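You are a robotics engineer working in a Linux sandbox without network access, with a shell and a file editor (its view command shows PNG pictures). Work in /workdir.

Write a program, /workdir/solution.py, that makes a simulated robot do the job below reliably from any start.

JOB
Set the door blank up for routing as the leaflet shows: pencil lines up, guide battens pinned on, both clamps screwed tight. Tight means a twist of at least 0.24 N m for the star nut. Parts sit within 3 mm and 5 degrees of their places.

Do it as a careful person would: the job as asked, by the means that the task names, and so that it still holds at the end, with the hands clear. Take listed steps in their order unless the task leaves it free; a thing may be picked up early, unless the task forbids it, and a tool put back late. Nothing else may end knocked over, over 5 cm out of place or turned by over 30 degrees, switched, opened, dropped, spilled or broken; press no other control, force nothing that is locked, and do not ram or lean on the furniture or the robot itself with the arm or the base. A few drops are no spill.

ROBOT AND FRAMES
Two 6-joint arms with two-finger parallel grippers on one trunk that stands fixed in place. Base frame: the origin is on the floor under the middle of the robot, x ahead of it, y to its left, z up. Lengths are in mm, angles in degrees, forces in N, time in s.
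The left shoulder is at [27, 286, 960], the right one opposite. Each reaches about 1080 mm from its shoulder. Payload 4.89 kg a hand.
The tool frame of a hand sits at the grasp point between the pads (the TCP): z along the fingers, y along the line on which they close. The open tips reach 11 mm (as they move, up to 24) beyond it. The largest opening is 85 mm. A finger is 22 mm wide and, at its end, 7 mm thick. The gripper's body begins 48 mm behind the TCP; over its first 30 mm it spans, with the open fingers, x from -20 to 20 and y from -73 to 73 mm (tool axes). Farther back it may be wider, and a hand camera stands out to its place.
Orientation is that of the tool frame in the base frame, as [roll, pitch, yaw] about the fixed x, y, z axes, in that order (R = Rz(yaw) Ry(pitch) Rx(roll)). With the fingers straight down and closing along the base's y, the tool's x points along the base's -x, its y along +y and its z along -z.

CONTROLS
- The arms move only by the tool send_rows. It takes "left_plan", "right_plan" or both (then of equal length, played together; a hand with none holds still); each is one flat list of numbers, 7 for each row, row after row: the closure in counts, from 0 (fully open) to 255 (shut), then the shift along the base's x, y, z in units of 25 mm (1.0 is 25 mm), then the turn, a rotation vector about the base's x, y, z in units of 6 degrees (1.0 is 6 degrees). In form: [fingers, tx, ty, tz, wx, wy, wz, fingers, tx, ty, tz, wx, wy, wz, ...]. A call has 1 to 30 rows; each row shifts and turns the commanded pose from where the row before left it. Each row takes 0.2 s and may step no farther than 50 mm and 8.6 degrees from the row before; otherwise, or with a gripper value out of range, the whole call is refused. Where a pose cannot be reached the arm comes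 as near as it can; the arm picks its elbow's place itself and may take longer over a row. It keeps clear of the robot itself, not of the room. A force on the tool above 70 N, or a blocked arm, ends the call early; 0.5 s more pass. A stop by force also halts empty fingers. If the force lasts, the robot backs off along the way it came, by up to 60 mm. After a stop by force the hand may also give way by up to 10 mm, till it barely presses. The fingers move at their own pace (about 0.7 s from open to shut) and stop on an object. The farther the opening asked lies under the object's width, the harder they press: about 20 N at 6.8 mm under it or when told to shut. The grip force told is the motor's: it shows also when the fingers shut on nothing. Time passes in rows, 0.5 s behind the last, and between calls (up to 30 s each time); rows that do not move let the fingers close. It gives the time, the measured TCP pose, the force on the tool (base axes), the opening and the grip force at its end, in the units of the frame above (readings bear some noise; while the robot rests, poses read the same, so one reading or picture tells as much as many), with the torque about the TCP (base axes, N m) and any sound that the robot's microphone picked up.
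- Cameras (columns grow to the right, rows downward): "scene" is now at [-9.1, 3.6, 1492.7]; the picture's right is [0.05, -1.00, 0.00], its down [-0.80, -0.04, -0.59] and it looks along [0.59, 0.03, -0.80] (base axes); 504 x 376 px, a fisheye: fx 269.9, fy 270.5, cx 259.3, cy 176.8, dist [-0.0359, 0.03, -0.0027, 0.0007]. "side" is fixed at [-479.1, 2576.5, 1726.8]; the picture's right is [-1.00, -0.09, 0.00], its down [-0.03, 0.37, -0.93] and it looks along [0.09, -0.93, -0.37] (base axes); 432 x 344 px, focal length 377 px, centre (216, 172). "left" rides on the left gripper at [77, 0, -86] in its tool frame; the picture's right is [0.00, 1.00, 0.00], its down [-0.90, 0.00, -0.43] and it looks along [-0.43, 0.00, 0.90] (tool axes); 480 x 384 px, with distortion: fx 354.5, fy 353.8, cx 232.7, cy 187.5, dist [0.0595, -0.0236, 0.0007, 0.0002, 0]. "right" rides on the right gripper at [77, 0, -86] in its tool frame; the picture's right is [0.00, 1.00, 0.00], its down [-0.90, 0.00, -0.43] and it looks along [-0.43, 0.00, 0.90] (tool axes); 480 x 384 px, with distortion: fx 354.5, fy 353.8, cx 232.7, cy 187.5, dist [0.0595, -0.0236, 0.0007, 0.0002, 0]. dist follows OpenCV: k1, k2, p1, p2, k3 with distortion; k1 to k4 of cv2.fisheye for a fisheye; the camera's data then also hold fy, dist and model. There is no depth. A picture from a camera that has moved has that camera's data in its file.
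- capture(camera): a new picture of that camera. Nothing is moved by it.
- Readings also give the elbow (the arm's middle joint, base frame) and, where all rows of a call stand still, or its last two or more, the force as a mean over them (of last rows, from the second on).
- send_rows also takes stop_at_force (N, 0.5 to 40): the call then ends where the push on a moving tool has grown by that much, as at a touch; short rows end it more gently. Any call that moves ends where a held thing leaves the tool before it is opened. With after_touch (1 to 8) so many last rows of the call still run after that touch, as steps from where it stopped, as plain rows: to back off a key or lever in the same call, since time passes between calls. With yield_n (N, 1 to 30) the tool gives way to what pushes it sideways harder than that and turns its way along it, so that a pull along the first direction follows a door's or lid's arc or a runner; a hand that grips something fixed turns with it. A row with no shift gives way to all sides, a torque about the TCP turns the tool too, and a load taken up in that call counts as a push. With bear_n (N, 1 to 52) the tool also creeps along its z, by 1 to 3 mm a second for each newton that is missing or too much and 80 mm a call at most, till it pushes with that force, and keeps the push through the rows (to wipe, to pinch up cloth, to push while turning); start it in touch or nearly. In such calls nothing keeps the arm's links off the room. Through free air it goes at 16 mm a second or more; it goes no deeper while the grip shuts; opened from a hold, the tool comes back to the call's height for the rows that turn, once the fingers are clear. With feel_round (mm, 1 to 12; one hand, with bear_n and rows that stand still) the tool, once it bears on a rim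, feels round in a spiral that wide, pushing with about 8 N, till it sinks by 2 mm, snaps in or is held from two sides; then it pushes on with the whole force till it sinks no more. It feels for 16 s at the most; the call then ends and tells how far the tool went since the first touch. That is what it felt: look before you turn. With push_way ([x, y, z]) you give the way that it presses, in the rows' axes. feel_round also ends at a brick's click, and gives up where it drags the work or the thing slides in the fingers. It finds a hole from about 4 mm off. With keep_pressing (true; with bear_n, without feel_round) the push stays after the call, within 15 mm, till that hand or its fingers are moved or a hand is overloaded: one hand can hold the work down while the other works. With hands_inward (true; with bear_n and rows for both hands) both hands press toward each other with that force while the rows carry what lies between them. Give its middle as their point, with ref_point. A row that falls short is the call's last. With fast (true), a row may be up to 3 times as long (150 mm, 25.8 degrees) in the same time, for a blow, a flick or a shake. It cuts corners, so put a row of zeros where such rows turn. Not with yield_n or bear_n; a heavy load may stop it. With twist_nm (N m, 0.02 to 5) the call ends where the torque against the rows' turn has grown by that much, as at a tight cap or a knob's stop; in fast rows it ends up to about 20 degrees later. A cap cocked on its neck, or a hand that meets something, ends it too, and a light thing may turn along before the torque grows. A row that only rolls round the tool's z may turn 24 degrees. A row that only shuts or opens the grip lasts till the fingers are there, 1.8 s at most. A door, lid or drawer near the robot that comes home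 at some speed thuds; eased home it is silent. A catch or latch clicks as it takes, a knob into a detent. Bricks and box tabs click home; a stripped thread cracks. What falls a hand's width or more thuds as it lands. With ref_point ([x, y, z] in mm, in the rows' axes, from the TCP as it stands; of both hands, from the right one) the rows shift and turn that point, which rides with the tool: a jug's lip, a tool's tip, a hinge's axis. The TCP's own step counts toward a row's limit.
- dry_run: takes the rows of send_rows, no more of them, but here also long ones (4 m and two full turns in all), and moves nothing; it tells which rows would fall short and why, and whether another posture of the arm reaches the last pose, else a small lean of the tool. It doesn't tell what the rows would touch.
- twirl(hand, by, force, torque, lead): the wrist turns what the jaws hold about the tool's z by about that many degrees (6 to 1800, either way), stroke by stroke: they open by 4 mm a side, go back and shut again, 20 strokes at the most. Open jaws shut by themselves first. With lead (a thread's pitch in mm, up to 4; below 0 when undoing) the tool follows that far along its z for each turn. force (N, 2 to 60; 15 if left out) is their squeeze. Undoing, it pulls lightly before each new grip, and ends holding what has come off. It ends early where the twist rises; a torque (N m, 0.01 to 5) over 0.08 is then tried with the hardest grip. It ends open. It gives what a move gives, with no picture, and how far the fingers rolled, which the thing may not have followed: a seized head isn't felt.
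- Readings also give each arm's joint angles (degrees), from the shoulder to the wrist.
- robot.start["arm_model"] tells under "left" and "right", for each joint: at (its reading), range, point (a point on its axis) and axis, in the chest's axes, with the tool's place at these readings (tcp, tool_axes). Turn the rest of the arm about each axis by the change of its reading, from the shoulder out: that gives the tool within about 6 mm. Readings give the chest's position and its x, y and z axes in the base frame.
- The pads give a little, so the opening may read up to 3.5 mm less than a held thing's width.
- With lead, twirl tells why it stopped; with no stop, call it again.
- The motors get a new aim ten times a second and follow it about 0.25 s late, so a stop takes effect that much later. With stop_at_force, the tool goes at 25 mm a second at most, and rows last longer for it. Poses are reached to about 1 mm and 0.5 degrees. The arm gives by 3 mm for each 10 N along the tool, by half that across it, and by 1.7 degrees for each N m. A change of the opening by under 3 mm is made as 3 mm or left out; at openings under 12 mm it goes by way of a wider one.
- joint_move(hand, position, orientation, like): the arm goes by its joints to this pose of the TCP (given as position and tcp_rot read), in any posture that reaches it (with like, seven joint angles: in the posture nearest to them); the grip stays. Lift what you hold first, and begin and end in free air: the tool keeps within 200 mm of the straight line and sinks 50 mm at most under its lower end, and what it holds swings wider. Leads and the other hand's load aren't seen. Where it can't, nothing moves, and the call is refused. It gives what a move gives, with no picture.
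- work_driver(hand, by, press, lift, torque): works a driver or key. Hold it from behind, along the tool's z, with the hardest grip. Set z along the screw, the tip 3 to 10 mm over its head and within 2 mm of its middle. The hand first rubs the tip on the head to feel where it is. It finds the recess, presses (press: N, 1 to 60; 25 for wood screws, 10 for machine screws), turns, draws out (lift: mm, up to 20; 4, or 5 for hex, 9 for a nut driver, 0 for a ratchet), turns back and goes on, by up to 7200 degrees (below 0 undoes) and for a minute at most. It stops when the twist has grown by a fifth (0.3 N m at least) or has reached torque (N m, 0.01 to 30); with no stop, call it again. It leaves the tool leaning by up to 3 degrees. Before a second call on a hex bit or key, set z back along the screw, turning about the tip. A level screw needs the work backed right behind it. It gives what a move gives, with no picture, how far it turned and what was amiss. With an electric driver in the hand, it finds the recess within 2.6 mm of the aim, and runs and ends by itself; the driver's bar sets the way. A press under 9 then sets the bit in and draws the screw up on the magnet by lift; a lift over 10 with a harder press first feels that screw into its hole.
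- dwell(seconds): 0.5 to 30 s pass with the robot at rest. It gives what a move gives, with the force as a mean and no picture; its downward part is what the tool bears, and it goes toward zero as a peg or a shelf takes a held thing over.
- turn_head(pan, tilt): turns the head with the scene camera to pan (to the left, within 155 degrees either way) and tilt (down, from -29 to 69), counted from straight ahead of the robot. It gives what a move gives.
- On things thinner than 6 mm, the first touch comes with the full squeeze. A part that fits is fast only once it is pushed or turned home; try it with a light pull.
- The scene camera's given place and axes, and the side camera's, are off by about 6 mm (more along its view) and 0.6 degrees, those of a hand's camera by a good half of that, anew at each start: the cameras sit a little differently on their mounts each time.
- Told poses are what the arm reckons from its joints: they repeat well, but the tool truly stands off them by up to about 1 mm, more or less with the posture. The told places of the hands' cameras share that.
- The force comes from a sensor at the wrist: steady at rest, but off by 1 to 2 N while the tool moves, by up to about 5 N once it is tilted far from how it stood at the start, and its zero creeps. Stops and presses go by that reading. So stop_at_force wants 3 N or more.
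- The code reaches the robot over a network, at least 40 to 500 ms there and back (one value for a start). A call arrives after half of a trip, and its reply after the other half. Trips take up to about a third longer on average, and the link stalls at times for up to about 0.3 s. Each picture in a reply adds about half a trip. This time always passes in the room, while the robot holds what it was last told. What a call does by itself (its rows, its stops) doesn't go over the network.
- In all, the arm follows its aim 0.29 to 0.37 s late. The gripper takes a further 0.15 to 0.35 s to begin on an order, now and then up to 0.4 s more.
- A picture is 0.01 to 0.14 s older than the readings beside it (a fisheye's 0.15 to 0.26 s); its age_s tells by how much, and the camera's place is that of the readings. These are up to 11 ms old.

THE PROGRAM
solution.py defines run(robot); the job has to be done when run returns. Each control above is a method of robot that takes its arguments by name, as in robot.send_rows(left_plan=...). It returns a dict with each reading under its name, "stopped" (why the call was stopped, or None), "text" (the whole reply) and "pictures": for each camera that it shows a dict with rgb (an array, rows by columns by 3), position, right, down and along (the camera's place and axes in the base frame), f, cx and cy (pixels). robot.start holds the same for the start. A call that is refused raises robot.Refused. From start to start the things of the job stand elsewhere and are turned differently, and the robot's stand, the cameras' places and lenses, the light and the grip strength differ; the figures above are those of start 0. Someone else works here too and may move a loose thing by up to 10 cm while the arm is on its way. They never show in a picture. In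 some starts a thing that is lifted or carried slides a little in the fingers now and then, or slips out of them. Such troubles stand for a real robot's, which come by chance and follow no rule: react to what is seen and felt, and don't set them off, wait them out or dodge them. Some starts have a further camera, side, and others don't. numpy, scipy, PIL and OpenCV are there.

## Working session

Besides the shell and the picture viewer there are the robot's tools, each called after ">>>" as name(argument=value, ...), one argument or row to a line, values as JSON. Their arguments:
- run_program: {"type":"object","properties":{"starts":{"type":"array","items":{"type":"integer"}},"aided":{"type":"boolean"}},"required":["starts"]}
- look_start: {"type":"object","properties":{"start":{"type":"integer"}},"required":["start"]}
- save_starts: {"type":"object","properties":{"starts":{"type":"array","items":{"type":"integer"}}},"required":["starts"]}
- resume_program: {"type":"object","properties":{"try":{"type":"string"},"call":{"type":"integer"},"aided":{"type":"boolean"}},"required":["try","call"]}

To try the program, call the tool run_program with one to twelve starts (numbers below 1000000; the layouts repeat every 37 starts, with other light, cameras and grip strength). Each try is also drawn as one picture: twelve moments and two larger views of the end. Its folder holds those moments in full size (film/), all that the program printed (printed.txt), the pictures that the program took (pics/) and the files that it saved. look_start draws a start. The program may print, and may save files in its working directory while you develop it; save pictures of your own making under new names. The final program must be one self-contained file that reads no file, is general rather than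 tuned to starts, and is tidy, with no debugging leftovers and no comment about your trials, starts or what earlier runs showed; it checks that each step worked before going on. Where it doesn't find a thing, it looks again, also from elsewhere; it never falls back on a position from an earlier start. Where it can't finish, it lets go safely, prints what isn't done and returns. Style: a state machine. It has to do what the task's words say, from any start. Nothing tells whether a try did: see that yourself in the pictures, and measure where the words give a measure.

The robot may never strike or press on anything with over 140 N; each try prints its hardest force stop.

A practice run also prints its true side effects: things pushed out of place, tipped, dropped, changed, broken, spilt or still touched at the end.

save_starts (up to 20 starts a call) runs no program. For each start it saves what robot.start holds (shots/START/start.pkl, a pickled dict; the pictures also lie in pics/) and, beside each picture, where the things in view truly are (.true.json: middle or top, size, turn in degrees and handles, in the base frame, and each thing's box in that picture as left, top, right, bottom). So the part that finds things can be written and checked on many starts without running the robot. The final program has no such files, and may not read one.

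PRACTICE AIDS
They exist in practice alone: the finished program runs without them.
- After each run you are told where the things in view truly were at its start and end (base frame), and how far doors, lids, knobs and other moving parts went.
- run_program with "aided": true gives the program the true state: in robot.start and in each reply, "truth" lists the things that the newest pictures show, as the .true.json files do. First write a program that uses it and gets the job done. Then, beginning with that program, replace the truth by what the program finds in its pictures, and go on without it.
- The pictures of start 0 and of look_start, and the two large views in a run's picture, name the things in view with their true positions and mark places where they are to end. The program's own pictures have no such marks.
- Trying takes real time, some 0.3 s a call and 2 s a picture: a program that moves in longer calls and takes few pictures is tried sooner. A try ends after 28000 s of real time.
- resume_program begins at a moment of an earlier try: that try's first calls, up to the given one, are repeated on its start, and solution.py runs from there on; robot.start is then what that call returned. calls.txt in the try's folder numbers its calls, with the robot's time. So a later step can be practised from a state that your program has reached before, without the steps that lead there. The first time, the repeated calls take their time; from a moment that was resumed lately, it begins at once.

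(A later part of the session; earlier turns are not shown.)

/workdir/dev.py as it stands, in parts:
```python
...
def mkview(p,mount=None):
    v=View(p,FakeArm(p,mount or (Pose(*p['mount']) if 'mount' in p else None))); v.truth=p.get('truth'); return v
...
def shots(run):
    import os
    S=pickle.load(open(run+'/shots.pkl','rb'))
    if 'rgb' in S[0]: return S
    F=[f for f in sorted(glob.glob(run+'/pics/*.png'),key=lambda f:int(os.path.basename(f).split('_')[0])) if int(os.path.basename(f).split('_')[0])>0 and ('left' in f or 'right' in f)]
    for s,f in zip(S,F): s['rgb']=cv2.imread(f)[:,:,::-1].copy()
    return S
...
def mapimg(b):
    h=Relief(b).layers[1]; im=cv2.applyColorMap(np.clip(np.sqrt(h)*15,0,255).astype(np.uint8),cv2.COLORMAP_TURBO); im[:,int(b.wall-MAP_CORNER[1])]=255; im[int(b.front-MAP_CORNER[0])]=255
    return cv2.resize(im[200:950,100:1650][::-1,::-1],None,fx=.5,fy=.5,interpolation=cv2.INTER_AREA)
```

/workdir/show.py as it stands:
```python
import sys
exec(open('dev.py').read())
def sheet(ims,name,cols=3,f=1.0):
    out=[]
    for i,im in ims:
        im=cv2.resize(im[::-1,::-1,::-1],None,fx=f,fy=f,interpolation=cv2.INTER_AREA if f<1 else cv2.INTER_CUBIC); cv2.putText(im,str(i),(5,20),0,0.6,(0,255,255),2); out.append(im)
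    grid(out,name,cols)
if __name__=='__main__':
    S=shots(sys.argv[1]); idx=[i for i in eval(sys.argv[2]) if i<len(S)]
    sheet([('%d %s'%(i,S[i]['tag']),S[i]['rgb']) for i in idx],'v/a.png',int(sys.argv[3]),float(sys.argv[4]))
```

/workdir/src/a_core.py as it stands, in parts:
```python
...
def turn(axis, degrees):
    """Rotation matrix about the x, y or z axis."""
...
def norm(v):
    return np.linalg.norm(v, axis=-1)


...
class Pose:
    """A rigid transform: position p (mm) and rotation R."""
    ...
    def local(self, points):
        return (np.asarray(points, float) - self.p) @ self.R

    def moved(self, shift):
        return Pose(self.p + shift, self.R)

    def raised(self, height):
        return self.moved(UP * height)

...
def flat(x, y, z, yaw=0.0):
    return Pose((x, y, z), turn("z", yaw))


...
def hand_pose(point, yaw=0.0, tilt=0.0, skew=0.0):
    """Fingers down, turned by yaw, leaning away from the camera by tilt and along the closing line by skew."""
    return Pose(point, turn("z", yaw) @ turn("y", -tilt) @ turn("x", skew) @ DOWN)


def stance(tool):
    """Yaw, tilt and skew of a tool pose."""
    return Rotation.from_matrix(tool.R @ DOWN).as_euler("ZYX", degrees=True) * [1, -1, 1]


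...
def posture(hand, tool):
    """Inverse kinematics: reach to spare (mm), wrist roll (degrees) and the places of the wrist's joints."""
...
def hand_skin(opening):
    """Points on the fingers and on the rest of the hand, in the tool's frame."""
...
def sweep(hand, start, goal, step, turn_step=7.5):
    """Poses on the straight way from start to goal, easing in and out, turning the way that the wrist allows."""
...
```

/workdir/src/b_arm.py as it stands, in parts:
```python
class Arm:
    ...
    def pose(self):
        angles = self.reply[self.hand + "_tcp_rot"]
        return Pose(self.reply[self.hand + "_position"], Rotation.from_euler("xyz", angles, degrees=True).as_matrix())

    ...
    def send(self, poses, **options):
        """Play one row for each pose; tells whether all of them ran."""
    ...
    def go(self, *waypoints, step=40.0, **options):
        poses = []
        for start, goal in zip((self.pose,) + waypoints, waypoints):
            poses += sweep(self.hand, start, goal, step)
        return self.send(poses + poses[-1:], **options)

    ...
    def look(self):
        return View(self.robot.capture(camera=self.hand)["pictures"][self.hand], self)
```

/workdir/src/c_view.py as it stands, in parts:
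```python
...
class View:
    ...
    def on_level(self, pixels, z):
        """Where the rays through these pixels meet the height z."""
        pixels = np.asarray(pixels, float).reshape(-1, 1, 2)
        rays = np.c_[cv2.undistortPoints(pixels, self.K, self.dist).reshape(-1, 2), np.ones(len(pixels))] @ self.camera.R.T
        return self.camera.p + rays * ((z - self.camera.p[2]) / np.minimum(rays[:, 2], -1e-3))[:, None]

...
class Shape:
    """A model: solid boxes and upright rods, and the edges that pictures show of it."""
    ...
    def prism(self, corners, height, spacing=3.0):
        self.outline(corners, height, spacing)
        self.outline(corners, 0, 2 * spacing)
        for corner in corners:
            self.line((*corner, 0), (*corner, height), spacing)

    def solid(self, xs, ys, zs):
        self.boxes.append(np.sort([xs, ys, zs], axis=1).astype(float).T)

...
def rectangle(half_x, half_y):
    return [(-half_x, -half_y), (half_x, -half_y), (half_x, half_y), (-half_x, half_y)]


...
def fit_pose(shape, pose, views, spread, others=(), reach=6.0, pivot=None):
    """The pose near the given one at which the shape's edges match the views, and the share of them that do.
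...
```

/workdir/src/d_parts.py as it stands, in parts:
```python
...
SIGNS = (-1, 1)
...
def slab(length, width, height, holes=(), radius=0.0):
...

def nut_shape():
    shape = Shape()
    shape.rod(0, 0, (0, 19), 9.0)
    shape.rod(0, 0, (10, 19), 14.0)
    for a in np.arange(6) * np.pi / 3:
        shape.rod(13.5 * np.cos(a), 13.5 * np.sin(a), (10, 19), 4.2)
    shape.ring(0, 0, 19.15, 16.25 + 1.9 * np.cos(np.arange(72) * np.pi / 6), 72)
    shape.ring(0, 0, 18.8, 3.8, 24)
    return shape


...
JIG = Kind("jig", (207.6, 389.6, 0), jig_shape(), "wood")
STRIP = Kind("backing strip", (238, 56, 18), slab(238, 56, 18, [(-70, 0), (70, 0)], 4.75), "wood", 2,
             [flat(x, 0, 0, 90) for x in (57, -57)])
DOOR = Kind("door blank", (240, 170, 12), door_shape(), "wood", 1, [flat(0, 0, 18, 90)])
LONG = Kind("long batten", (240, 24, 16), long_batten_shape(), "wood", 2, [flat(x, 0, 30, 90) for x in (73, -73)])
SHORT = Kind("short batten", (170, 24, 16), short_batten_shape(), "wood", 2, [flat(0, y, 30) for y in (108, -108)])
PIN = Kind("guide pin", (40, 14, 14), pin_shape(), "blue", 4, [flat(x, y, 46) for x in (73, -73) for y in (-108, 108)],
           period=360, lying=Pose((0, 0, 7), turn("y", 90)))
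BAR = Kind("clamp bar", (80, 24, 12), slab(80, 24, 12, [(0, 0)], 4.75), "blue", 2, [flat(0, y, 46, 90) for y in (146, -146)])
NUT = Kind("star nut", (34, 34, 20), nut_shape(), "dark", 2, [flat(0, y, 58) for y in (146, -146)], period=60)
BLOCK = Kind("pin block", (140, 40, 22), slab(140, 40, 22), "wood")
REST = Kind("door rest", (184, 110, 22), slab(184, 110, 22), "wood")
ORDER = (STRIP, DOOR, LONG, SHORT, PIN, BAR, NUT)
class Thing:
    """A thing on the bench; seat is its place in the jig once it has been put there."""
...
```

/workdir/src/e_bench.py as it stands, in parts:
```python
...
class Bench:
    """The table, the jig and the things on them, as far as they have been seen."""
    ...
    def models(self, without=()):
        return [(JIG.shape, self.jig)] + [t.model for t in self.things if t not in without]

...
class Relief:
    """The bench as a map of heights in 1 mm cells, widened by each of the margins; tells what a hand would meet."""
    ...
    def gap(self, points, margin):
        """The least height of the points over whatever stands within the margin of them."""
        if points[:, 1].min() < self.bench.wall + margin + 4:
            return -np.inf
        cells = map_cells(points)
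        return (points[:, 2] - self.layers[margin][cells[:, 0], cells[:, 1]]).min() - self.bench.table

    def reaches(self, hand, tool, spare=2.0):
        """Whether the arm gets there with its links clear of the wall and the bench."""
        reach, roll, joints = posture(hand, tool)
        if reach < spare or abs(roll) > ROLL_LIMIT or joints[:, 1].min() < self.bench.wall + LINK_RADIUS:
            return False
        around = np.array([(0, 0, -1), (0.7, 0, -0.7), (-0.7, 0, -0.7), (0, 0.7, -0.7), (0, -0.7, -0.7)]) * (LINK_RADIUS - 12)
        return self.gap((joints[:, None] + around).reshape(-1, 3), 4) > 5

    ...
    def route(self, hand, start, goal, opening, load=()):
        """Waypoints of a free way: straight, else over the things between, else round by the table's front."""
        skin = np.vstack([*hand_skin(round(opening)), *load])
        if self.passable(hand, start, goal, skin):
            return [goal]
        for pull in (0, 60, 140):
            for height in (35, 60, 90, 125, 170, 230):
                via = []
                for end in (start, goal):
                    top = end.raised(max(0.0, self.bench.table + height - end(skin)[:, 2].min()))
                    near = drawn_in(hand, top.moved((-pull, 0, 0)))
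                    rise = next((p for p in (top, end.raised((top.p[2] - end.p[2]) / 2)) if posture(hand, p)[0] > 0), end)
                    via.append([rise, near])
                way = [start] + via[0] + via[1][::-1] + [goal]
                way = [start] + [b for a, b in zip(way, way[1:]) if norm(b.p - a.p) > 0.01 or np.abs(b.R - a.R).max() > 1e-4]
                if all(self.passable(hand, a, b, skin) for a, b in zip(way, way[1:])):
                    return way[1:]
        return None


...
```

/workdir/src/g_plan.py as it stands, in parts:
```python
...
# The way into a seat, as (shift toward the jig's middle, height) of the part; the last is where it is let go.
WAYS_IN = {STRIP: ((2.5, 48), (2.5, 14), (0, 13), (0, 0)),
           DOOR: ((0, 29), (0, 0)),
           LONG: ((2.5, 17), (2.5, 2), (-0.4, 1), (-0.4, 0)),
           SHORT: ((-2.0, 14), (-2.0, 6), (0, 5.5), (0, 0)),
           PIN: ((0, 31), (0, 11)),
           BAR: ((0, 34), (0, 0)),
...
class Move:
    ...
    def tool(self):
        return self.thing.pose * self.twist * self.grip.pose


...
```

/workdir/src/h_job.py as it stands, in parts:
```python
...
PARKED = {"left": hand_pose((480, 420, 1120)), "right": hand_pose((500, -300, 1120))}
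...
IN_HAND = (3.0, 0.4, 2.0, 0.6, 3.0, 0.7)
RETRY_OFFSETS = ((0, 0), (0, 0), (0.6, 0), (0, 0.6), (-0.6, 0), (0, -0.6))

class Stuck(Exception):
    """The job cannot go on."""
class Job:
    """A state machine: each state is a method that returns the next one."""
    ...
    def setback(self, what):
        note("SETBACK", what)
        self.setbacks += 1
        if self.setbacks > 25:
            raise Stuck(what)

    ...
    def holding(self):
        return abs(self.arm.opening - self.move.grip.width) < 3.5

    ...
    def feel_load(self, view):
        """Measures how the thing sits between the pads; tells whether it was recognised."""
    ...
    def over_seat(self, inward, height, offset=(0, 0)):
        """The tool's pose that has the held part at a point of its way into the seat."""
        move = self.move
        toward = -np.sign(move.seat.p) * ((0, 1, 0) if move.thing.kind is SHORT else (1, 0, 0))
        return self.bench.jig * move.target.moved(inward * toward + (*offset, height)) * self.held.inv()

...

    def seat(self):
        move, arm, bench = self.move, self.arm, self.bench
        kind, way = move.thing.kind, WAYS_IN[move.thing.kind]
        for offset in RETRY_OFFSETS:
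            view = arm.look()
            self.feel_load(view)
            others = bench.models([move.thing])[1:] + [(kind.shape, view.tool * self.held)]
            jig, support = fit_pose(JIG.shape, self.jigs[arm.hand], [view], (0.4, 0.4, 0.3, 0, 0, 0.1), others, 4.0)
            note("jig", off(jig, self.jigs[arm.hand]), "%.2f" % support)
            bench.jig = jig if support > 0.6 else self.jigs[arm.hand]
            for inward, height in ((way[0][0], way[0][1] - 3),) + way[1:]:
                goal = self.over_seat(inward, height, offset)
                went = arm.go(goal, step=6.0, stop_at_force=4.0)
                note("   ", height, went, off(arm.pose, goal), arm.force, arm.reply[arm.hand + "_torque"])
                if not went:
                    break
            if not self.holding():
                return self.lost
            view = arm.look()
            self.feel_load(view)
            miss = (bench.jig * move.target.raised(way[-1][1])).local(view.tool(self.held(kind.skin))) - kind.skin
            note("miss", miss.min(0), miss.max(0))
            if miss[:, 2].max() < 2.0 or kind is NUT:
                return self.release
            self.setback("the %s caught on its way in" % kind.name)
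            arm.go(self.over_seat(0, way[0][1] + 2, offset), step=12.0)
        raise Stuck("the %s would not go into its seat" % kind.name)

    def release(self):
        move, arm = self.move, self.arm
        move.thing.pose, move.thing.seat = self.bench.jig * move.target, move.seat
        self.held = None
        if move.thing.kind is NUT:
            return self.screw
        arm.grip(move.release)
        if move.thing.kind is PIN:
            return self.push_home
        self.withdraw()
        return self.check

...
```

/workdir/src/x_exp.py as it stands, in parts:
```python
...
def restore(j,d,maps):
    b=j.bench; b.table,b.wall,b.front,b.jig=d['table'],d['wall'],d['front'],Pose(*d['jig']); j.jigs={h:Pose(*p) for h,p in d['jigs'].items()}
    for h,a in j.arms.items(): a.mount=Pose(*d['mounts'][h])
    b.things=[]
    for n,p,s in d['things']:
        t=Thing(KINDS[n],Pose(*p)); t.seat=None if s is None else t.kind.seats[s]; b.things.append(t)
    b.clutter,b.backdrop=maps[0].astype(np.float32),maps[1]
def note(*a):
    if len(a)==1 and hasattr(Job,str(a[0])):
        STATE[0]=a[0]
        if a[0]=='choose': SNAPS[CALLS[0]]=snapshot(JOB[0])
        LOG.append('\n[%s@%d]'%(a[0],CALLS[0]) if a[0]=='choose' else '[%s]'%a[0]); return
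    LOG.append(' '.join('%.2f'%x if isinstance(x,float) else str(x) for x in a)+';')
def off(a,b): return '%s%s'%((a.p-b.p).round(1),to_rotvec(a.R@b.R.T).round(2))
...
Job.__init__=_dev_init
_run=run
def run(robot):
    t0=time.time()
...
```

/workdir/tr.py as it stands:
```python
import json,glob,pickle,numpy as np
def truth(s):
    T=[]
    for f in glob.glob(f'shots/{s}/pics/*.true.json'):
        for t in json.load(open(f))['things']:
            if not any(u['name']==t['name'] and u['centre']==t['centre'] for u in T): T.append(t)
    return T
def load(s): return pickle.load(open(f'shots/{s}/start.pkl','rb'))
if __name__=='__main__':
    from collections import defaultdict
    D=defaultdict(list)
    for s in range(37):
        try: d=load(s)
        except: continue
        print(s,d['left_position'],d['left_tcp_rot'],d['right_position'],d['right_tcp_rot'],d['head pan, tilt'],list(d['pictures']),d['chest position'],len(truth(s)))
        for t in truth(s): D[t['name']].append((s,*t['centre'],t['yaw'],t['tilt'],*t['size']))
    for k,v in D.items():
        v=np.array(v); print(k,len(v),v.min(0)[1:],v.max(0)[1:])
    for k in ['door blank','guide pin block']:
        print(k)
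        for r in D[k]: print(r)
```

View /workdir/v/a.png

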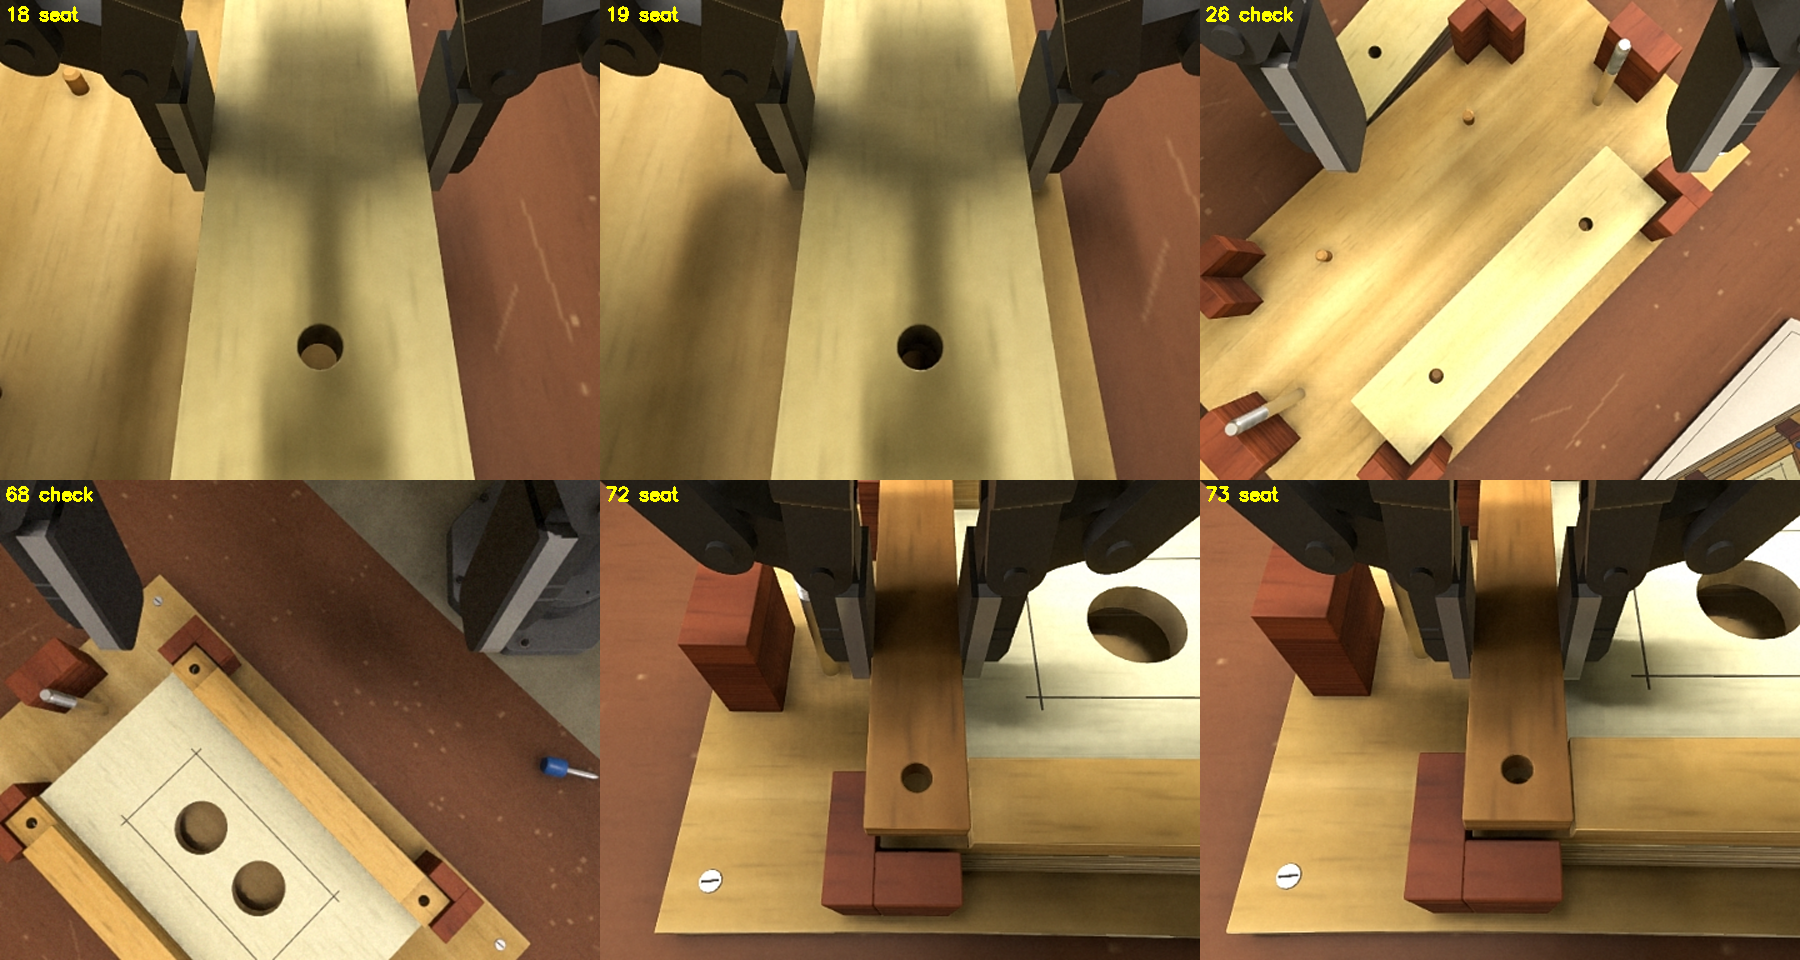

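```bash
cd /workdir; cat > t17.py <<'E'
exec(open('dev.py').read())
S=shots('runs/007_start0')
for i in [18,19,21,23,24,25,26,33,34,39,40,45,46,63,65,67,68,72,73,75,77,79,80]:
    s=S[i]; T=s['truth']; j=s['job']; held=j['held']
    est=None
    out=[]
    for t in T:
        c=np.array(t['centre'])
        if abs(c[0]-840)<110 and abs(c[1]+40)<130 and c[2]>757 and t['name'].split()[0]==j['kind'].split()[0]: out.append((c-[840,-40,755],{k:v for k,v in t.items() if k in('yaw','turn','tilt')}))
    if held is not None:
        k=[k for k in ORDER if k.name==j['kind']][0]
        p=Pose(*s['tcp'])*Pose(*held); est=p((0,0,k.size[2]/2))-[840,-40,755],round(p.yaw,2)
    print(i,s['tag'],j['kind'],est,out)
print(S[80]['truth'][0])
E
python3 t17.py
```

```text
18 seat backing strip (array([54.91, -0.16, 60.56]), 90.16) [(array([55.,  0., 62.]), {'yaw': -90.0, 'tilt': 0})]
19 seat backing strip (array([56.81,  0.6 , 17.74]), 90.0) [(array([57.,  1., 19.]), {'yaw': -90.0, 'tilt': 0})]
21 seat backing strip (array([56.91, -0.21, 18.01]), 90.1) [(array([57.,  0., 19.]), {'yaw': -90.0, 'tilt': 0})]
23 seat backing strip (array([57.17, -0.37, 17.38]), 90.27) [(array([57.,  0., 18.]), {'yaw': -90.0, 'tilt': 1})]
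24 seat backing strip (array([57.9 ,  0.01, 59.81]), 89.97) [(array([58.,  0., 61.]), {'yaw': -90.0, 'tilt': 0})]
25 seat backing strip (array([56.8 ,  0.35,  9.86]), 89.96) [(array([57.,  1., 10.]), {'yaw': -90.0, 'tilt': 0})]
26 check backing strip None [(array([57.,  1.,  9.]), {'yaw': -90.0, 'tilt': 0})]
33 seat backing strip (array([-56.6 ,   0.69,  10.22]), -90.08) [(array([-57.,   0.,   9.]), {'yaw': -90.0, 'tilt': 1}), (array([57.,  1.,  9.]), {'yaw': -90.0, 'tilt': 0})]
34 check backing strip None [(array([-57.,   0.,   9.]), {'yaw': -90.0, 'tilt': 0}), (array([57.,  1.,  9.]), {'yaw': -90.0, 'tilt': 0})]
39 seat door blank (array([ 0.48,  0.15, 25.42]), -90.06) [(array([ 0.,  0., 25.]), {'yaw': -90.0, 'tilt': 0})]
40 check door blank None [(array([ 0.,  0., 24.]), {'yaw': -90.0, 'tilt': 0})]
45 seat long batten (array([73.87, -0.35, 38.79]), 89.97) [(array([74.,  0., 39.]), {'yaw': 90.0, 'tilt': 0})]
46 check long batten None [(array([74.,  0., 38.]), {'yaw': 90.0, 'tilt': 0})]
63 seat long batten (array([-73.48,   0.31,  38.93]), -89.87) [(array([-74.,   0.,  40.]), {'yaw': 90.0, 'tilt': 1}), (array([74.,  0., 38.]), {'yaw': 90.0, 'tilt': 0})]
65 seat long batten (array([-73.73,  -0.1 ,  38.7 ]), -89.96) [(array([-74.,  -1.,  39.]), {'yaw': 90.0, 'tilt': 1}), (array([74.,  0., 38.]), {'yaw': 90.0, 'tilt': 0})]
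67 seat long batten (array([-71.84,   0.22,  38.37]), -89.92) [(array([-72.,   0.,  39.]), {'yaw': 90.0, 'tilt': 1}), (array([74.,  0., 38.]), {'yaw': 90.0, 'tilt': 0})]
68 check long batten None [(array([-72.,   0.,  38.]), {'yaw': 90.0, 'tilt': 0}), (array([74.,  0., 38.]), {'yaw': 90.0, 'tilt': 0})]
72 seat short batten (array([  0.22, 109.83,  56.15]), -0.05) [(array([  0., 110.,  57.]), {'yaw': -90.0, 'tilt': 0})]
73 seat short batten (array([ -0.18, 107.85,  43.  ]), -0.14) [(array([  0., 109.,  43.]), {'yaw': -90.0, 'tilt': 3})]
75 seat short batten (array([ -0.27, 107.78,  42.8 ]), -0.12) [(array([  0., 108.,  43.]), {'yaw': -90.0, 'tilt': 3})]
77 seat short batten (array([  1.11, 108.31,  41.25]), 0.15) [(array([  3., 108.,  43.]), {'yaw': -90.0, 'tilt': 3})]
79 seat short batten (array([ -0.2 , 108.27,  37.83]), -0.07) [(array([  0., 109.,  40.]), {'yaw': -90.0, 'tilt': 1})]
80 check short batten None [(array([  0., 109.,  38.]), {'yaw': -90.0, 'tilt': 0})]
{'name': 'door blank', 'centre': [840.0, -40.0, 779.0], 'size': [240.0, 170.0, 12.0], 'yaw': -90.0, 'tilt': 0, 'foot_top_z': [773.0, 785.0]}
```

```bash
cd /workdir; cat >> dev.py <<'E'
import zlib
KINDS={k.name:k for k in ORDER+(BLOCK,REST)}
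def load_bench(run,d=None,call=None):
    SN,maps=pickle.loads(zlib.decompress(open(run+'/snaps.pkl','rb').read()))
    d=d or SN[call]
    b=Bench(d['table'],d['wall']); b.front=d['front']; b.jig=Pose(*d['jig'])
    for n,p,s in d['things']:
        t=Thing(KINDS[n],Pose(*p)); t.seat=None if s is None else t.kind.seats[s]; b.things.append(t)
    b.clutter,b.backdrop=maps[0].astype(np.float32),maps[1]
    return b
E
cat > t18.py <<'E'
exec(open('dev.py').read())
R='runs/007_start0'; S=shots(R); s=S[81]; b=load_bench(R,s['job'])
r=Relief(b); st=Pose(*s['tcp']); print(stance(st),posture('right',st))
g=hand_pose((853.2,-505.7,809.3),-72.98,8,0); print(posture('right',g),b.wall)
skin=np.vstack(hand_skin(85))
for t in sweep('right',st,g,15): print(t.p,stance(t),r.reaches('right',t,0),r.gap(t(skin),8),t(skin)[:,1].min(),posture('right',t)[2][:,1].min())
cv2.imwrite('v/a.png',mapimg(b))
E
python3 t18.py
```

```text
[ 46.  -19.9   0.1] (np.float64(10.772410324573002), np.float64(54.33200386479157), array([[ 834.46, -549.58, 1142.83],
       [ 856.53, -424.51, 1142.83],
       [ 953.02, -441.54, 1122.85]]))
(np.float64(138.11589439319084), np.float64(-59.00002125106048), array([[ 716.3 , -573.19, 1041.78],
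       [ 746.45, -449.82, 1041.78],
       [ 843.34, -473.5 , 1048.94]])) -659.0
[ 894.44 -500.63  893.15] [ 43.03 -19.2    0.1 ] True 124.1916924943813 -557.8226919039998 -554.0010360752082
[ 892.33 -500.89  888.85] [ 37.08 -17.81   0.09] True 121.42877210518043 -563.4370848581007 -562.6285017708401
[ 890.21 -501.15  884.55] [ 31.13 -16.41   0.09] True 117.76311791894545 -568.2078115185121 -570.8167077294783
[ 888.1  -501.41  880.25] [ 25.18 -15.02   0.08] True 113.99642132128133 -572.0744344837562 -578.4054240853628
[ 885.98 -501.67  875.95] [ 19.23 -13.62   0.08] True 110.67916750790482 -574.9884897659105 -585.2536989789385
[ 883.87 -501.93  871.65] [ 13.28 -12.23   0.07] False 104.96411496831001 -576.9141233324917 -591.2425537328795
[ 881.75 -502.19  867.35] [  7.33 -10.83   0.07] False 99.6033318643822 -577.8285583017226 -596.2770675909262
[ 879.64 -502.45  863.05] [ 1.38 -9.44  0.06] False 94.08545537558973 -577.7223866664472 -600.2877744419596
[ 877.52 -502.71  858.75] [-4.57 -8.04  0.06] False 89.61135158279262 -580.0856848805668 -603.2313168887756
[ 875.41 -502.97  854.45] [-10.52  -6.65   0.05] False 85.54571907199443 -582.1796723860417 -605.0903409393253
[ 873.29 -503.23  850.15] [-16.46  -5.25   0.05] False 81.48759423295417 -582.9755749850023 -605.8726674452929
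[ 871.18 -503.49  845.85] [-22.41  -3.86   0.04] False 77.43682854788244 -582.4738350771016 -605.6098386583639
[ 869.06 -503.75  841.55] [-28.36  -2.46   0.04] False 73.39326912496688 -580.6943132601889 -604.3551980814552
[ 866.95 -504.01  837.25] [-34.31  -1.07   0.03] False 69.35675879205485 -577.6759829279974 -602.1817029253039
[ 864.83 -504.27  832.95] [-40.26   0.33   0.03] False 65.30279136710863 -573.5874263103137 -599.1796754971622
[ 862.72 -504.53  828.65] [-46.21   1.72   0.02] False 76.52200278075372 -568.885811629783 -595.4546650408903
[ 860.6  -504.79  824.35] [-52.16   3.12   0.02] False 71.970504721554 -563.2776937022285 -591.125520117294
[ 858.49 -505.05  820.05] [-58.11   4.51   0.01] True 67.42609543021729 -556.8484688197768 -586.3226815134749
[ 856.37 -505.31  815.75] [-64.06   5.91   0.01] True 62.888914622589255 -555.8941395435901 -581.1866213246554
[ 854.26 -505.57  811.45] [-70.01   7.3    0.  ] True 58.35909773938306 -554.6163191900388 -575.8662968513438
[ 853.2 -505.7  809.3] [-72.98   8.     0.  ] True 56.09699190662127 -553.7101987856665 -573.1854961728855
```

View /workdir/v/a.png

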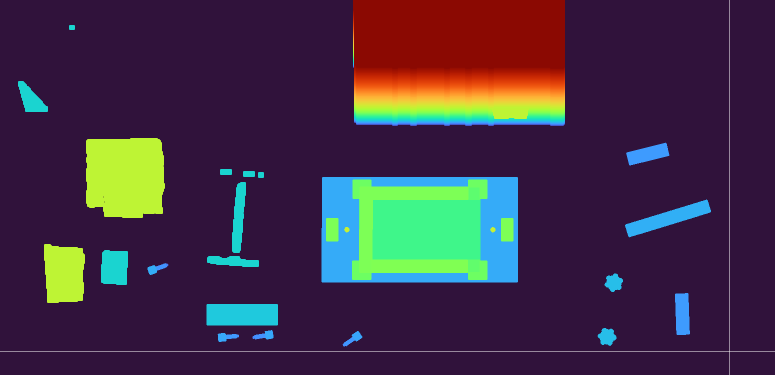

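```bash
cd /workdir; python3 show.py runs/007_start0 "[55,56,57,58]" 2 1.3
```

```text
(no output)
```

View /workdir/v/a.png

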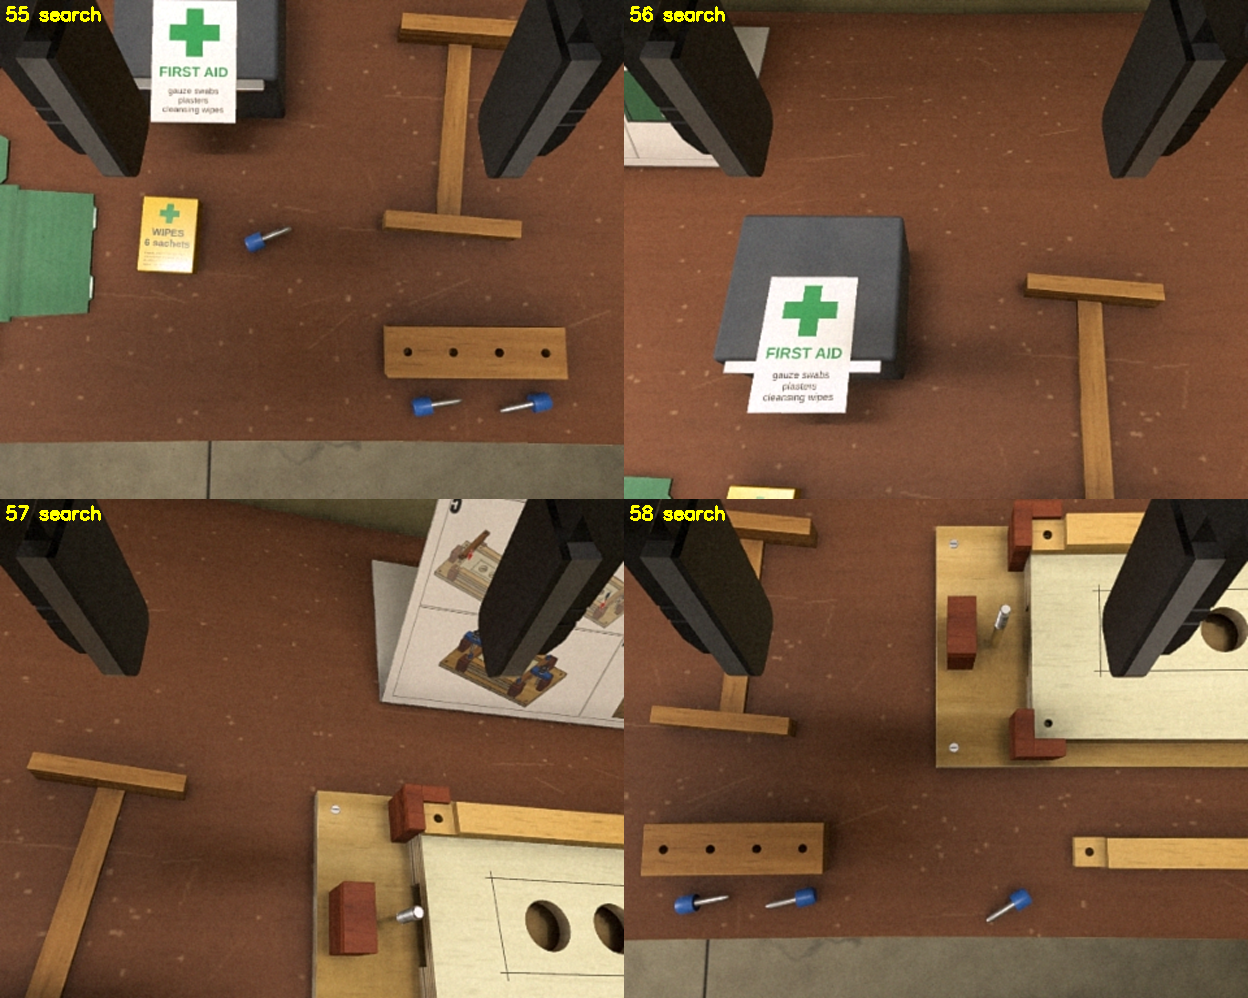

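```bash
cd /workdir; cat > t19.py <<'E'
exec(open('dev.py').read())
from tr import truth
S=shots('runs/007_start0')
door=flat(858.3,323.2,740,175.1)
v=mkview(S[55])
def P(v,u,w,z,ox=0,oy=0): return door.local(v.on_level([(479-(u-ox)/1.3,383-(w-oy)/1.3)],740+z)[0]).round(1)
for z in (22,12): print(z,[P(v,*p,z) for p in [(384,211),(521,222),(521,238),(384,227),(402,13),(401,30),(447,45),(471,46),(438,213),(461,215)]])
v=mkview(S[56])
for z in (22,12): print(z,[P(v,*p,z,624) for p in [(1028,274),(1163,284),(1164,301),(1026,291),(1077,302),(1101,303),(1088,495),(1112,495)]])
print(sorted(set((round(t['centre'][2]),t['tilt']) for s in range(37) for t in truth(s) if t['name']=='guide pin')))
print(sorted(set((t['name'],round(t['centre'][2]),t['tilt']) for s in range(37) for t in truth(s) if t['name']!='guide pin')))
E
python3 t19.py
```

```text
22 [array([ 79.6, -56.5,  22. ]), array([79.3, 54.8, 22. ]), array([92.4, 55.5, 22. ]), array([ 93. , -55.5,  22. ]), array([-91.3, -54.8,  22. ]), array([-76.4, -54.5,  22. ]), array([-66.3, -15. ,  22. ]), array([-67. ,   5.1,  22. ]), array([ 77.5, -12.4,  22. ]), array([77.6,  6.4, 22. ])]
12 [array([ 77.6, -55.3,  12. ]), array([77.2, 59. , 12. ]), array([90.7, 59.7, 12. ]), array([ 91.2, -54.3,  12. ]), array([-98. , -53.6,  12. ]), array([-82.6, -53.3,  12. ]), array([-72.3, -12.6,  12. ]), array([-72.9,   7.9,  12. ]), array([ 75.4, -10. ,  12. ]), array([75.5,  9.3, 12. ])]
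22 [array([-91.1, -54. ,  22. ]), array([-92.2,  55.3,  22. ]), array([-77.4,  54.4,  22. ]), array([-75.8, -55.4,  22. ]), array([-70. , -14.5,  22. ]), array([-71. ,   4.6,  22. ]), array([ 67.3, -12.5,  22. ]), array([65.7,  3.4, 22. ])]
12 [array([-95.5, -52.4,  12. ]), array([-96.6,  60. ,  12. ]), array([-81.3,  59.1,  12. ]), array([-79.7, -53.9,  12. ]), array([-73.8, -11.8,  12. ]), array([-74.8,   7.8,  12. ]), array([67.4, -9.8, 12. ]), array([65.7,  6.6, 12. ])]
[(747, 90), (753, 113), (759, 22), (762, 90)]
[('backing strip', 749, 0), ('blank rest', 751, 0), ('clamp bar', 746, 0), ('door blank', 768, 0), ('guide pin block', 751, 0), ('long guide batten', 748, 0), ('short guide batten', 748, 0), ('star nut', 750, 0)]
```

```bash
cd /workdir; cat > t19.py <<'E'
exec(open('dev.py').read())
from tr import truth
JY=pickle.load(open('jigs.pkl','rb'))
for s in range(37):
    for t in truth(s):
        if t['name']=='guide pin' and round(t['centre'][2])!=747: print(s,t,JY[s])
        if t['name']=='blank rest': print(s,t,[u for u in truth(s) if u['name']=='door blank'][:1])
print([len({tuple(t['centre']) for t in truth(s) if t['name']=='guide pin'}) for s in range(37)])
E
python3 t19.py | cut -c1-400; cat tr.py; ls shots/6 shots/6/pics
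```

```text
6 {'name': 'guide pin', 'centre': [735.0, 101.0, 762.0], 'size': [14.0, 14.0, 40.0], 'yaw': -88.0, 'tilt': 90, 'foot_top_z': [754.0, 770.0]} (840, -40.0)
26 {'name': 'guide pin', 'centre': [729.0, 318.0, 759.0], 'size': [14.0, 14.0, 40.0], 'yaw': -37.0, 'tilt': 22, 'foot_top_z': [737.0, 781.0]} (855, -36)
28 {'name': 'guide pin', 'centre': [725.0, 44.0, 753.0], 'size': [14.0, 14.0, 40.0], 'yaw': -112.0, 'tilt': 113, 'foot_top_z': [739.0, 768.0]} (840, -40.0)
30 {'name': 'blank rest', 'centre': [860.0, 236.0, 751.0], 'size': [184.0, 110.0, 22.0], 'yaw': -16.0, 'tilt': 0, 'foot_top_z': [740.0, 762.0]} [{'name': 'door blank', 'centre': [860.0, 236.0, 768.0], 'size': [240.0, 170.0, 12.0], 'yaw': -16.0, 'tilt': 0, 'foot_top_z': [762.0, 774.0], 'box': [49, 130, 92, 148]}]
32 {'name': 'blank rest', 'centre': [865.0, 264.0, 751.0], 'size': [184.0, 110.0, 22.0], 'yaw': -5.0, 'tilt': 0, 'foot_top_z': [740.0, 762.0]} [{'name': 'door blank', 'centre': [865.0, 264.0, 768.0], 'size': [240.0, 170.0, 12.0], 'yaw': -5.0, 'tilt': 0, 'foot_top_z': [762.0, 774.0], 'box': [42, 145, 88, 158]}]
35 {'name': 'blank rest', 'centre': [865.0, 256.0, 751.0], 'size': [184.0, 110.0, 22.0], 'yaw': 4.0, 'tilt': 0, 'foot_top_z': [740.0, 762.0]} [{'name': 'door blank', 'centre': [865.0, 256.0, 768.0], 'size': [240.0, 170.0, 12.0], 'yaw': 4.0, 'tilt': 0, 'foot_top_z': [762.0, 774.0], 'box': [46, 173, 87, 182]}]
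[4, 4, 4, 4, 3, 4, 4, 4, 4, 4, 4, 4, 4, 4, 4, 3, 4, 4, 3, 4, 4, 4, 4, 4, 3, 4, 4, 4, 4, 4, 3, 4, 3, 4, 4, 3, 3]
import json,glob,pickle,numpy as np
def truth(s):
    T=[]
    for f in glob.glob(f'shots/{s}/pics/*.true.json'):
        for t in json.load(open(f))['things']:
            if not any(u['name']==t['name'] and u['centre']==t['centre'] for u in T): T.append(t)
    return T
def load(s): return pickle.load(open(f'shots/{s}/start.pkl','rb'))
if __name__=='__main__':
    from collections import defaultdict
    D=defaultdict(list)
    for s in range(37):
        try: d=load(s)
        except: continue
        print(s,d['left_position'],d['left_tcp_rot'],d['right_position'],d['right_tcp_rot'],d['head pan, tilt'],list(d['pictures']),d['chest position'],len(truth(s)))
        for t in truth(s): D[t['name']].append((s,*t['centre'],t['yaw'],t['tilt'],*t['size']))
    for k,v in D.items():
        v=np.array(v); print(k,len(v),v.min(0)[1:],v.max(0)[1:])
    for k in ['door blank','guide pin block']:
        print(k)
        for r in D[k]: print(r)
shots/6:
pics
start.pkl

shots/6/pics:
000_left.json
000_left.png
000_left.true.json
000_right.json
000_right.png
000_right.true.json
000_scene.json
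000_scene.png
000_scene.true.json
000_side.json
000_side.png
000_side.true.json
```

```bash
cd /workdir; python3 - <<'E'
import re
def sub(f,a,b):
    s=open(f).read(); assert s.count(a)==1,(f,a,s.count(a)); open(f,'w').write(s.replace(a,b))
sub('src/e_bench.py','''        for pull in (0, 60, 140):
            for height in (35, 60, 90, 125, 170, 230):''','''        for pull in ((0, 0, 0), (0, 50, 0), (-60, 50, 0), (0, 120, 0), (-140, 120, 0)):
            for height in (35, 60, 90, 125, 170, 230):''')
sub('src/e_bench.py','top.moved((-pull, 0, 0))','top.moved(pull)')
sub('src/d_parts.py','''def nut_shape():''','''def rest_shape():
    shape = Shape()
    shape.solid((-77, 77), (-10, 10), (0, 14))
    for a in SIGNS:
        shape.solid((a * 77, a * 92), (-55, 55), (0, 22))
        shape.prism([(a * 84.5 + x, y) for x, y in rectangle(7.5, 55)], 22)
    return shape


def nut_shape():''')
sub('src/d_parts.py','slab(184, 110, 22)','rest_shape()')
sub('src/g_plan.py','''LONG: ((2.5, 17), (2.5, 2), (-0.4, 1), (-0.4, 0)),
           SHORT: ((-2.0, 14), (-2.0, 6), (0, 5.5), (0, 0)),''','''LONG: ((2.5, 17), (2.5, 0.5), (-1.4, 0.5)),
           SHORT: ((-2.0, 14), (-2.0, 6), (0.5, 6), (0.5, 0)),''')
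sub('src/g_plan.py','(2.5, 14), (0, 13), (0, 0)','(2.5, 14), (0, 14), (0, 0)')
s=open('src/h_job.py').read()
a=s.index('    def seat(self):'); b=s.index('    def release(self):')
s=s[:a]+'''    def feel_about(self, middle, radius):
        """Bears lightly on a part that has caught and circles round the middle, so that it drops in."""
        z, rows = self.arm.pose.p[2], []
        for i in range(24):
            size, angle = radius * min(1.0, (i + 2) / 14, (23 - i) / 3), i * np.pi / 3.5
            swing = turn("z", 0.3 * size * np.sin(1.7 * angle))
            rows.append(Pose((*(middle.p[:2] + size * np.array([np.cos(angle), np.sin(angle)])), z), swing @ middle.R))
        self.arm.send(rows, bear_n=5.0, push_way=[0.0, 0.0, -1.0])

    def lower(self, inward, height):
        """Takes the held part to the next point of its way in; tells whether it got there."""
        arm, goal = self.arm, self.over_seat(inward, height, OFFSET[0])
        if arm.pose.p[2] < goal.p[2] + 1.5:
            return arm.go(goal, step=3.0)
        for radius in (1.2, 2.2, None):
            went = arm.go(goal, step=6.0, stop_at_force=5.0)
            note("   ", height, went, off(arm.pose, goal), arm.force)
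            if arm.pose.p[2] < goal.p[2] + 1.2:
                return True
            if radius is None or not self.holding() or self.move.thing.kind is NUT:
                return False
            self.feel_about(goal, radius)
            note("felt", arm.reply["stopped"], off(arm.pose, goal), arm.force)

    def seat(self):
        move, arm, bench = self.move, self.arm, self.bench
        kind, way = move.thing.kind, WAYS_IN[move.thing.kind]
        for _ in range(3):
            view = arm.look()
            self.feel_load(view)
            others = bench.models([move.thing])[1:] + [(kind.shape, view.tool * self.held)]
            jig, support = fit_pose(JIG.shape, self.jigs[arm.hand], [view], (0.4, 0.4, 0.3, 0, 0, 0.1), others, 4.0)
            note("jig", off(jig, self.jigs[arm.hand]), "%.2f" % support)
            bench.jig = jig if support > 0.6 else self.jigs[arm.hand]
            arm.go(self.over_seat(way[0][0], way[0][1] - 2, OFFSET[0]), step=6.0)
            down = all(self.lower(*point) for point in way[1:])
            if not self.holding():
                return self.lost
            view = arm.look()
            self.feel_load(view)
            miss = (bench.jig * move.target.raised(way[-1][1])).local(view.tool(self.held(kind.skin))) - kind.skin
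            note("miss", down, miss.min(0), miss.max(0))
            if miss[:, 2].max() < CAUGHT[kind]:
                return self.release
            self.setback("the %s caught on its way in" % kind.name)
            arm.go(self.over_seat(0, way[0][1] + 2), step=12.0)
        raise Stuck("the %s would not go into its seat" % kind.name)

'''+s[b:]
s=s.replace('RETRY_OFFSETS = ((0, 0), (0, 0), (0.6, 0), (0, 0.6), (-0.6, 0), (0, -0.6))','CAUGHT = {STRIP: 6.0, DOOR: 8.0, LONG: 7.0, SHORT: 2.4, PIN: 8.0, BAR: 5.0, NUT: 8.0}\nOFFSET = [(0, 0)]')
open('src/h_job.py','w').write(s)
s=open('src/x_exp.py').read()
s=s.replace('_run=run\n','''RESUME=[None]
_jrun=Job.run
def _dev_run(self):
    if RESUME[0] is None: return _jrun(self)
    import zlib,base64
    call,d,maps=pickle.loads(zlib.decompress(base64.b85decode(RESUME[0]))); restore(self,d,maps); CALLS[0]=call
    r=self.robot.dwell(seconds=0.5)
    for a in self.arms.values(): a.reply=r; a.asked=a.opening
    self.arm=max(self.arms.values(),key=lambda a:norm(a.pose.p-PARKED[a.hand].p))
    state=self.choose
    while state:
        note(state.__name__); state=state()
Job.run=_dev_run
_run=run
''')
open('src/x_exp.py','w').write(s)
E
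cat > mkresume.py <<'E'
import sys,pickle,zlib,base64
SN,maps=pickle.loads(zlib.decompress(open(sys.argv[1]+'/snaps.pkl','rb').read())); c=int(sys.argv[2])
plain=lambda x: x.tolist() if hasattr(x,'tolist') else {k:plain(v) for k,v in x.items()} if isinstance(x,dict) else type(x)(plain(v) for v in x) if isinstance(x,(list,tuple)) else x
open('src/y_resume.py','w').write('RESUME[0]=%r\n'%base64.b85encode(zlib.compress(pickle.dumps((c,plain(SN[c]),maps)),9)))
E
python3 mkresume.py runs/007_start0 265; wc -c src/y_resume.py; cat build.sh; ./build.sh src/x_exp.py src/y_resume.py; sed -n '262,270p' runs/007_start0/calls.txt | cut -c1-150; head -3 runs/007_start0/calls.txt | cut -c1-150
```

```text
17179 src/y_resume.py
#!/bin/bash
# usage: build.sh [extra files]
cat src/[a-w]_*.py "$@" > solution.py && python3 -m py_compile solution.py && wc -l solution.py
1555 solution.py
262 434.2 s send_rows
263 435.8 s send_rows
264 440.2 s send_rows
265 440.3 s capture
266 446.7 s send_rows
267 446.8 s capture
1 2.5 s send_rows
2 4.7 s send_rows
3 4.8 s capture
```

>>> resume_program(
  try="007_start0",
  call=265,
  aided=true,
)

```text
start 0: the program ran to its end; ended at 819 s after 222 calls; force stops 0; side effects: none; picture: runs/008_start0/film.png
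truly, at the start (base frame, mm): door blank middle [858.0, 323.0, 768.0], turned -5.0 degrees; guide pin middle [765.0, 483.0, 747.0], turned -157.0 degrees; guide pin middle [627.0, 273.0, 747.0], turned 13.0 degrees; guide pin middle [620.0, 96.0, 747.0], turned 32.0 degrees; guide pin middle [627.0, 343.0, 747.0], turned -170.0 degrees; backing strip middle [694.0, 86.0, 749.0], turned -84.0 degrees; long guide batten middle [910.0, -269.0, 748.0], turned -5.0 degrees; short guide batten middle [936.0, -402.0, 748.0], turned -90.0 degrees; clamp bar middle [992.0, -496.0, 746.0], turned 104.0 degrees; backing strip middle [675.0, -249.0, 749.0], turned -87.0 degrees; long guide batten middle [846.0, -336.0, 748.0], turned -6.0 degrees; short guide batten middle [863.0, -536.0, 748.0], turned -163.0 degrees; clamp bar middle [671.0, -565.0, 746.0], turned -178.0 degrees; star nut middle [626.0, -415.0, 750.0], turned -157.0 degrees; star nut middle [734.0, -429.0, 750.0], turned -133.0 degrees; guide pin block middle [670.0, 315.0, 751.0], turned -90.0 degrees
truly, at the end (base frame, mm): door blank middle [840.0, -40.0, 779.0], turned -90.0 degrees; guide pin middle [627.0, 273.0, 747.0], turned 13.0 degrees; guide pin middle [671.0, -46.0, 747.0], turned -177.0 degrees; backing strip middle [783.0, -40.0, 764.0], turned -90.0 degrees; long guide batten middle [767.0, -39.0, 793.0], turned 90.0 degrees; short guide batten middle [841.0, 68.0, 793.0], turned -90.0 degrees; backing strip middle [897.0, -39.0, 764.0], turned -90.0 degrees; long guide batten middle [913.0, -40.0, 793.0], turned 90.0 degrees; short guide batten middle [840.0, -148.0, 793.0], turned -91.0 degrees; clamp bar middle [671.0, -565.0, 746.0], turned -178.0 degrees; guide pin block middle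 [670.0, 315.0, 751.0], turned -90.0 degrees; blank rest middle [858.0, 323.0, 751.0], turned -5.0 degrees
truly, parts that move: green box right inner wall turns from 90 (shut) to 0 (open) degrees: 0 at the start, 0 to 0 on the way, 0 at the end
Not done: the guide pin has moved
seated 9 calls 487 real 474 ['the short batten caught on its way in;', 'the guide pin has moved;', 'the guide pin has moved;', 'the guide pin has moved;', 'the guide pin has moved;', 'the guide pin has moved;', 'the guide pin has moved;', 'the guide pin has moved;']
```

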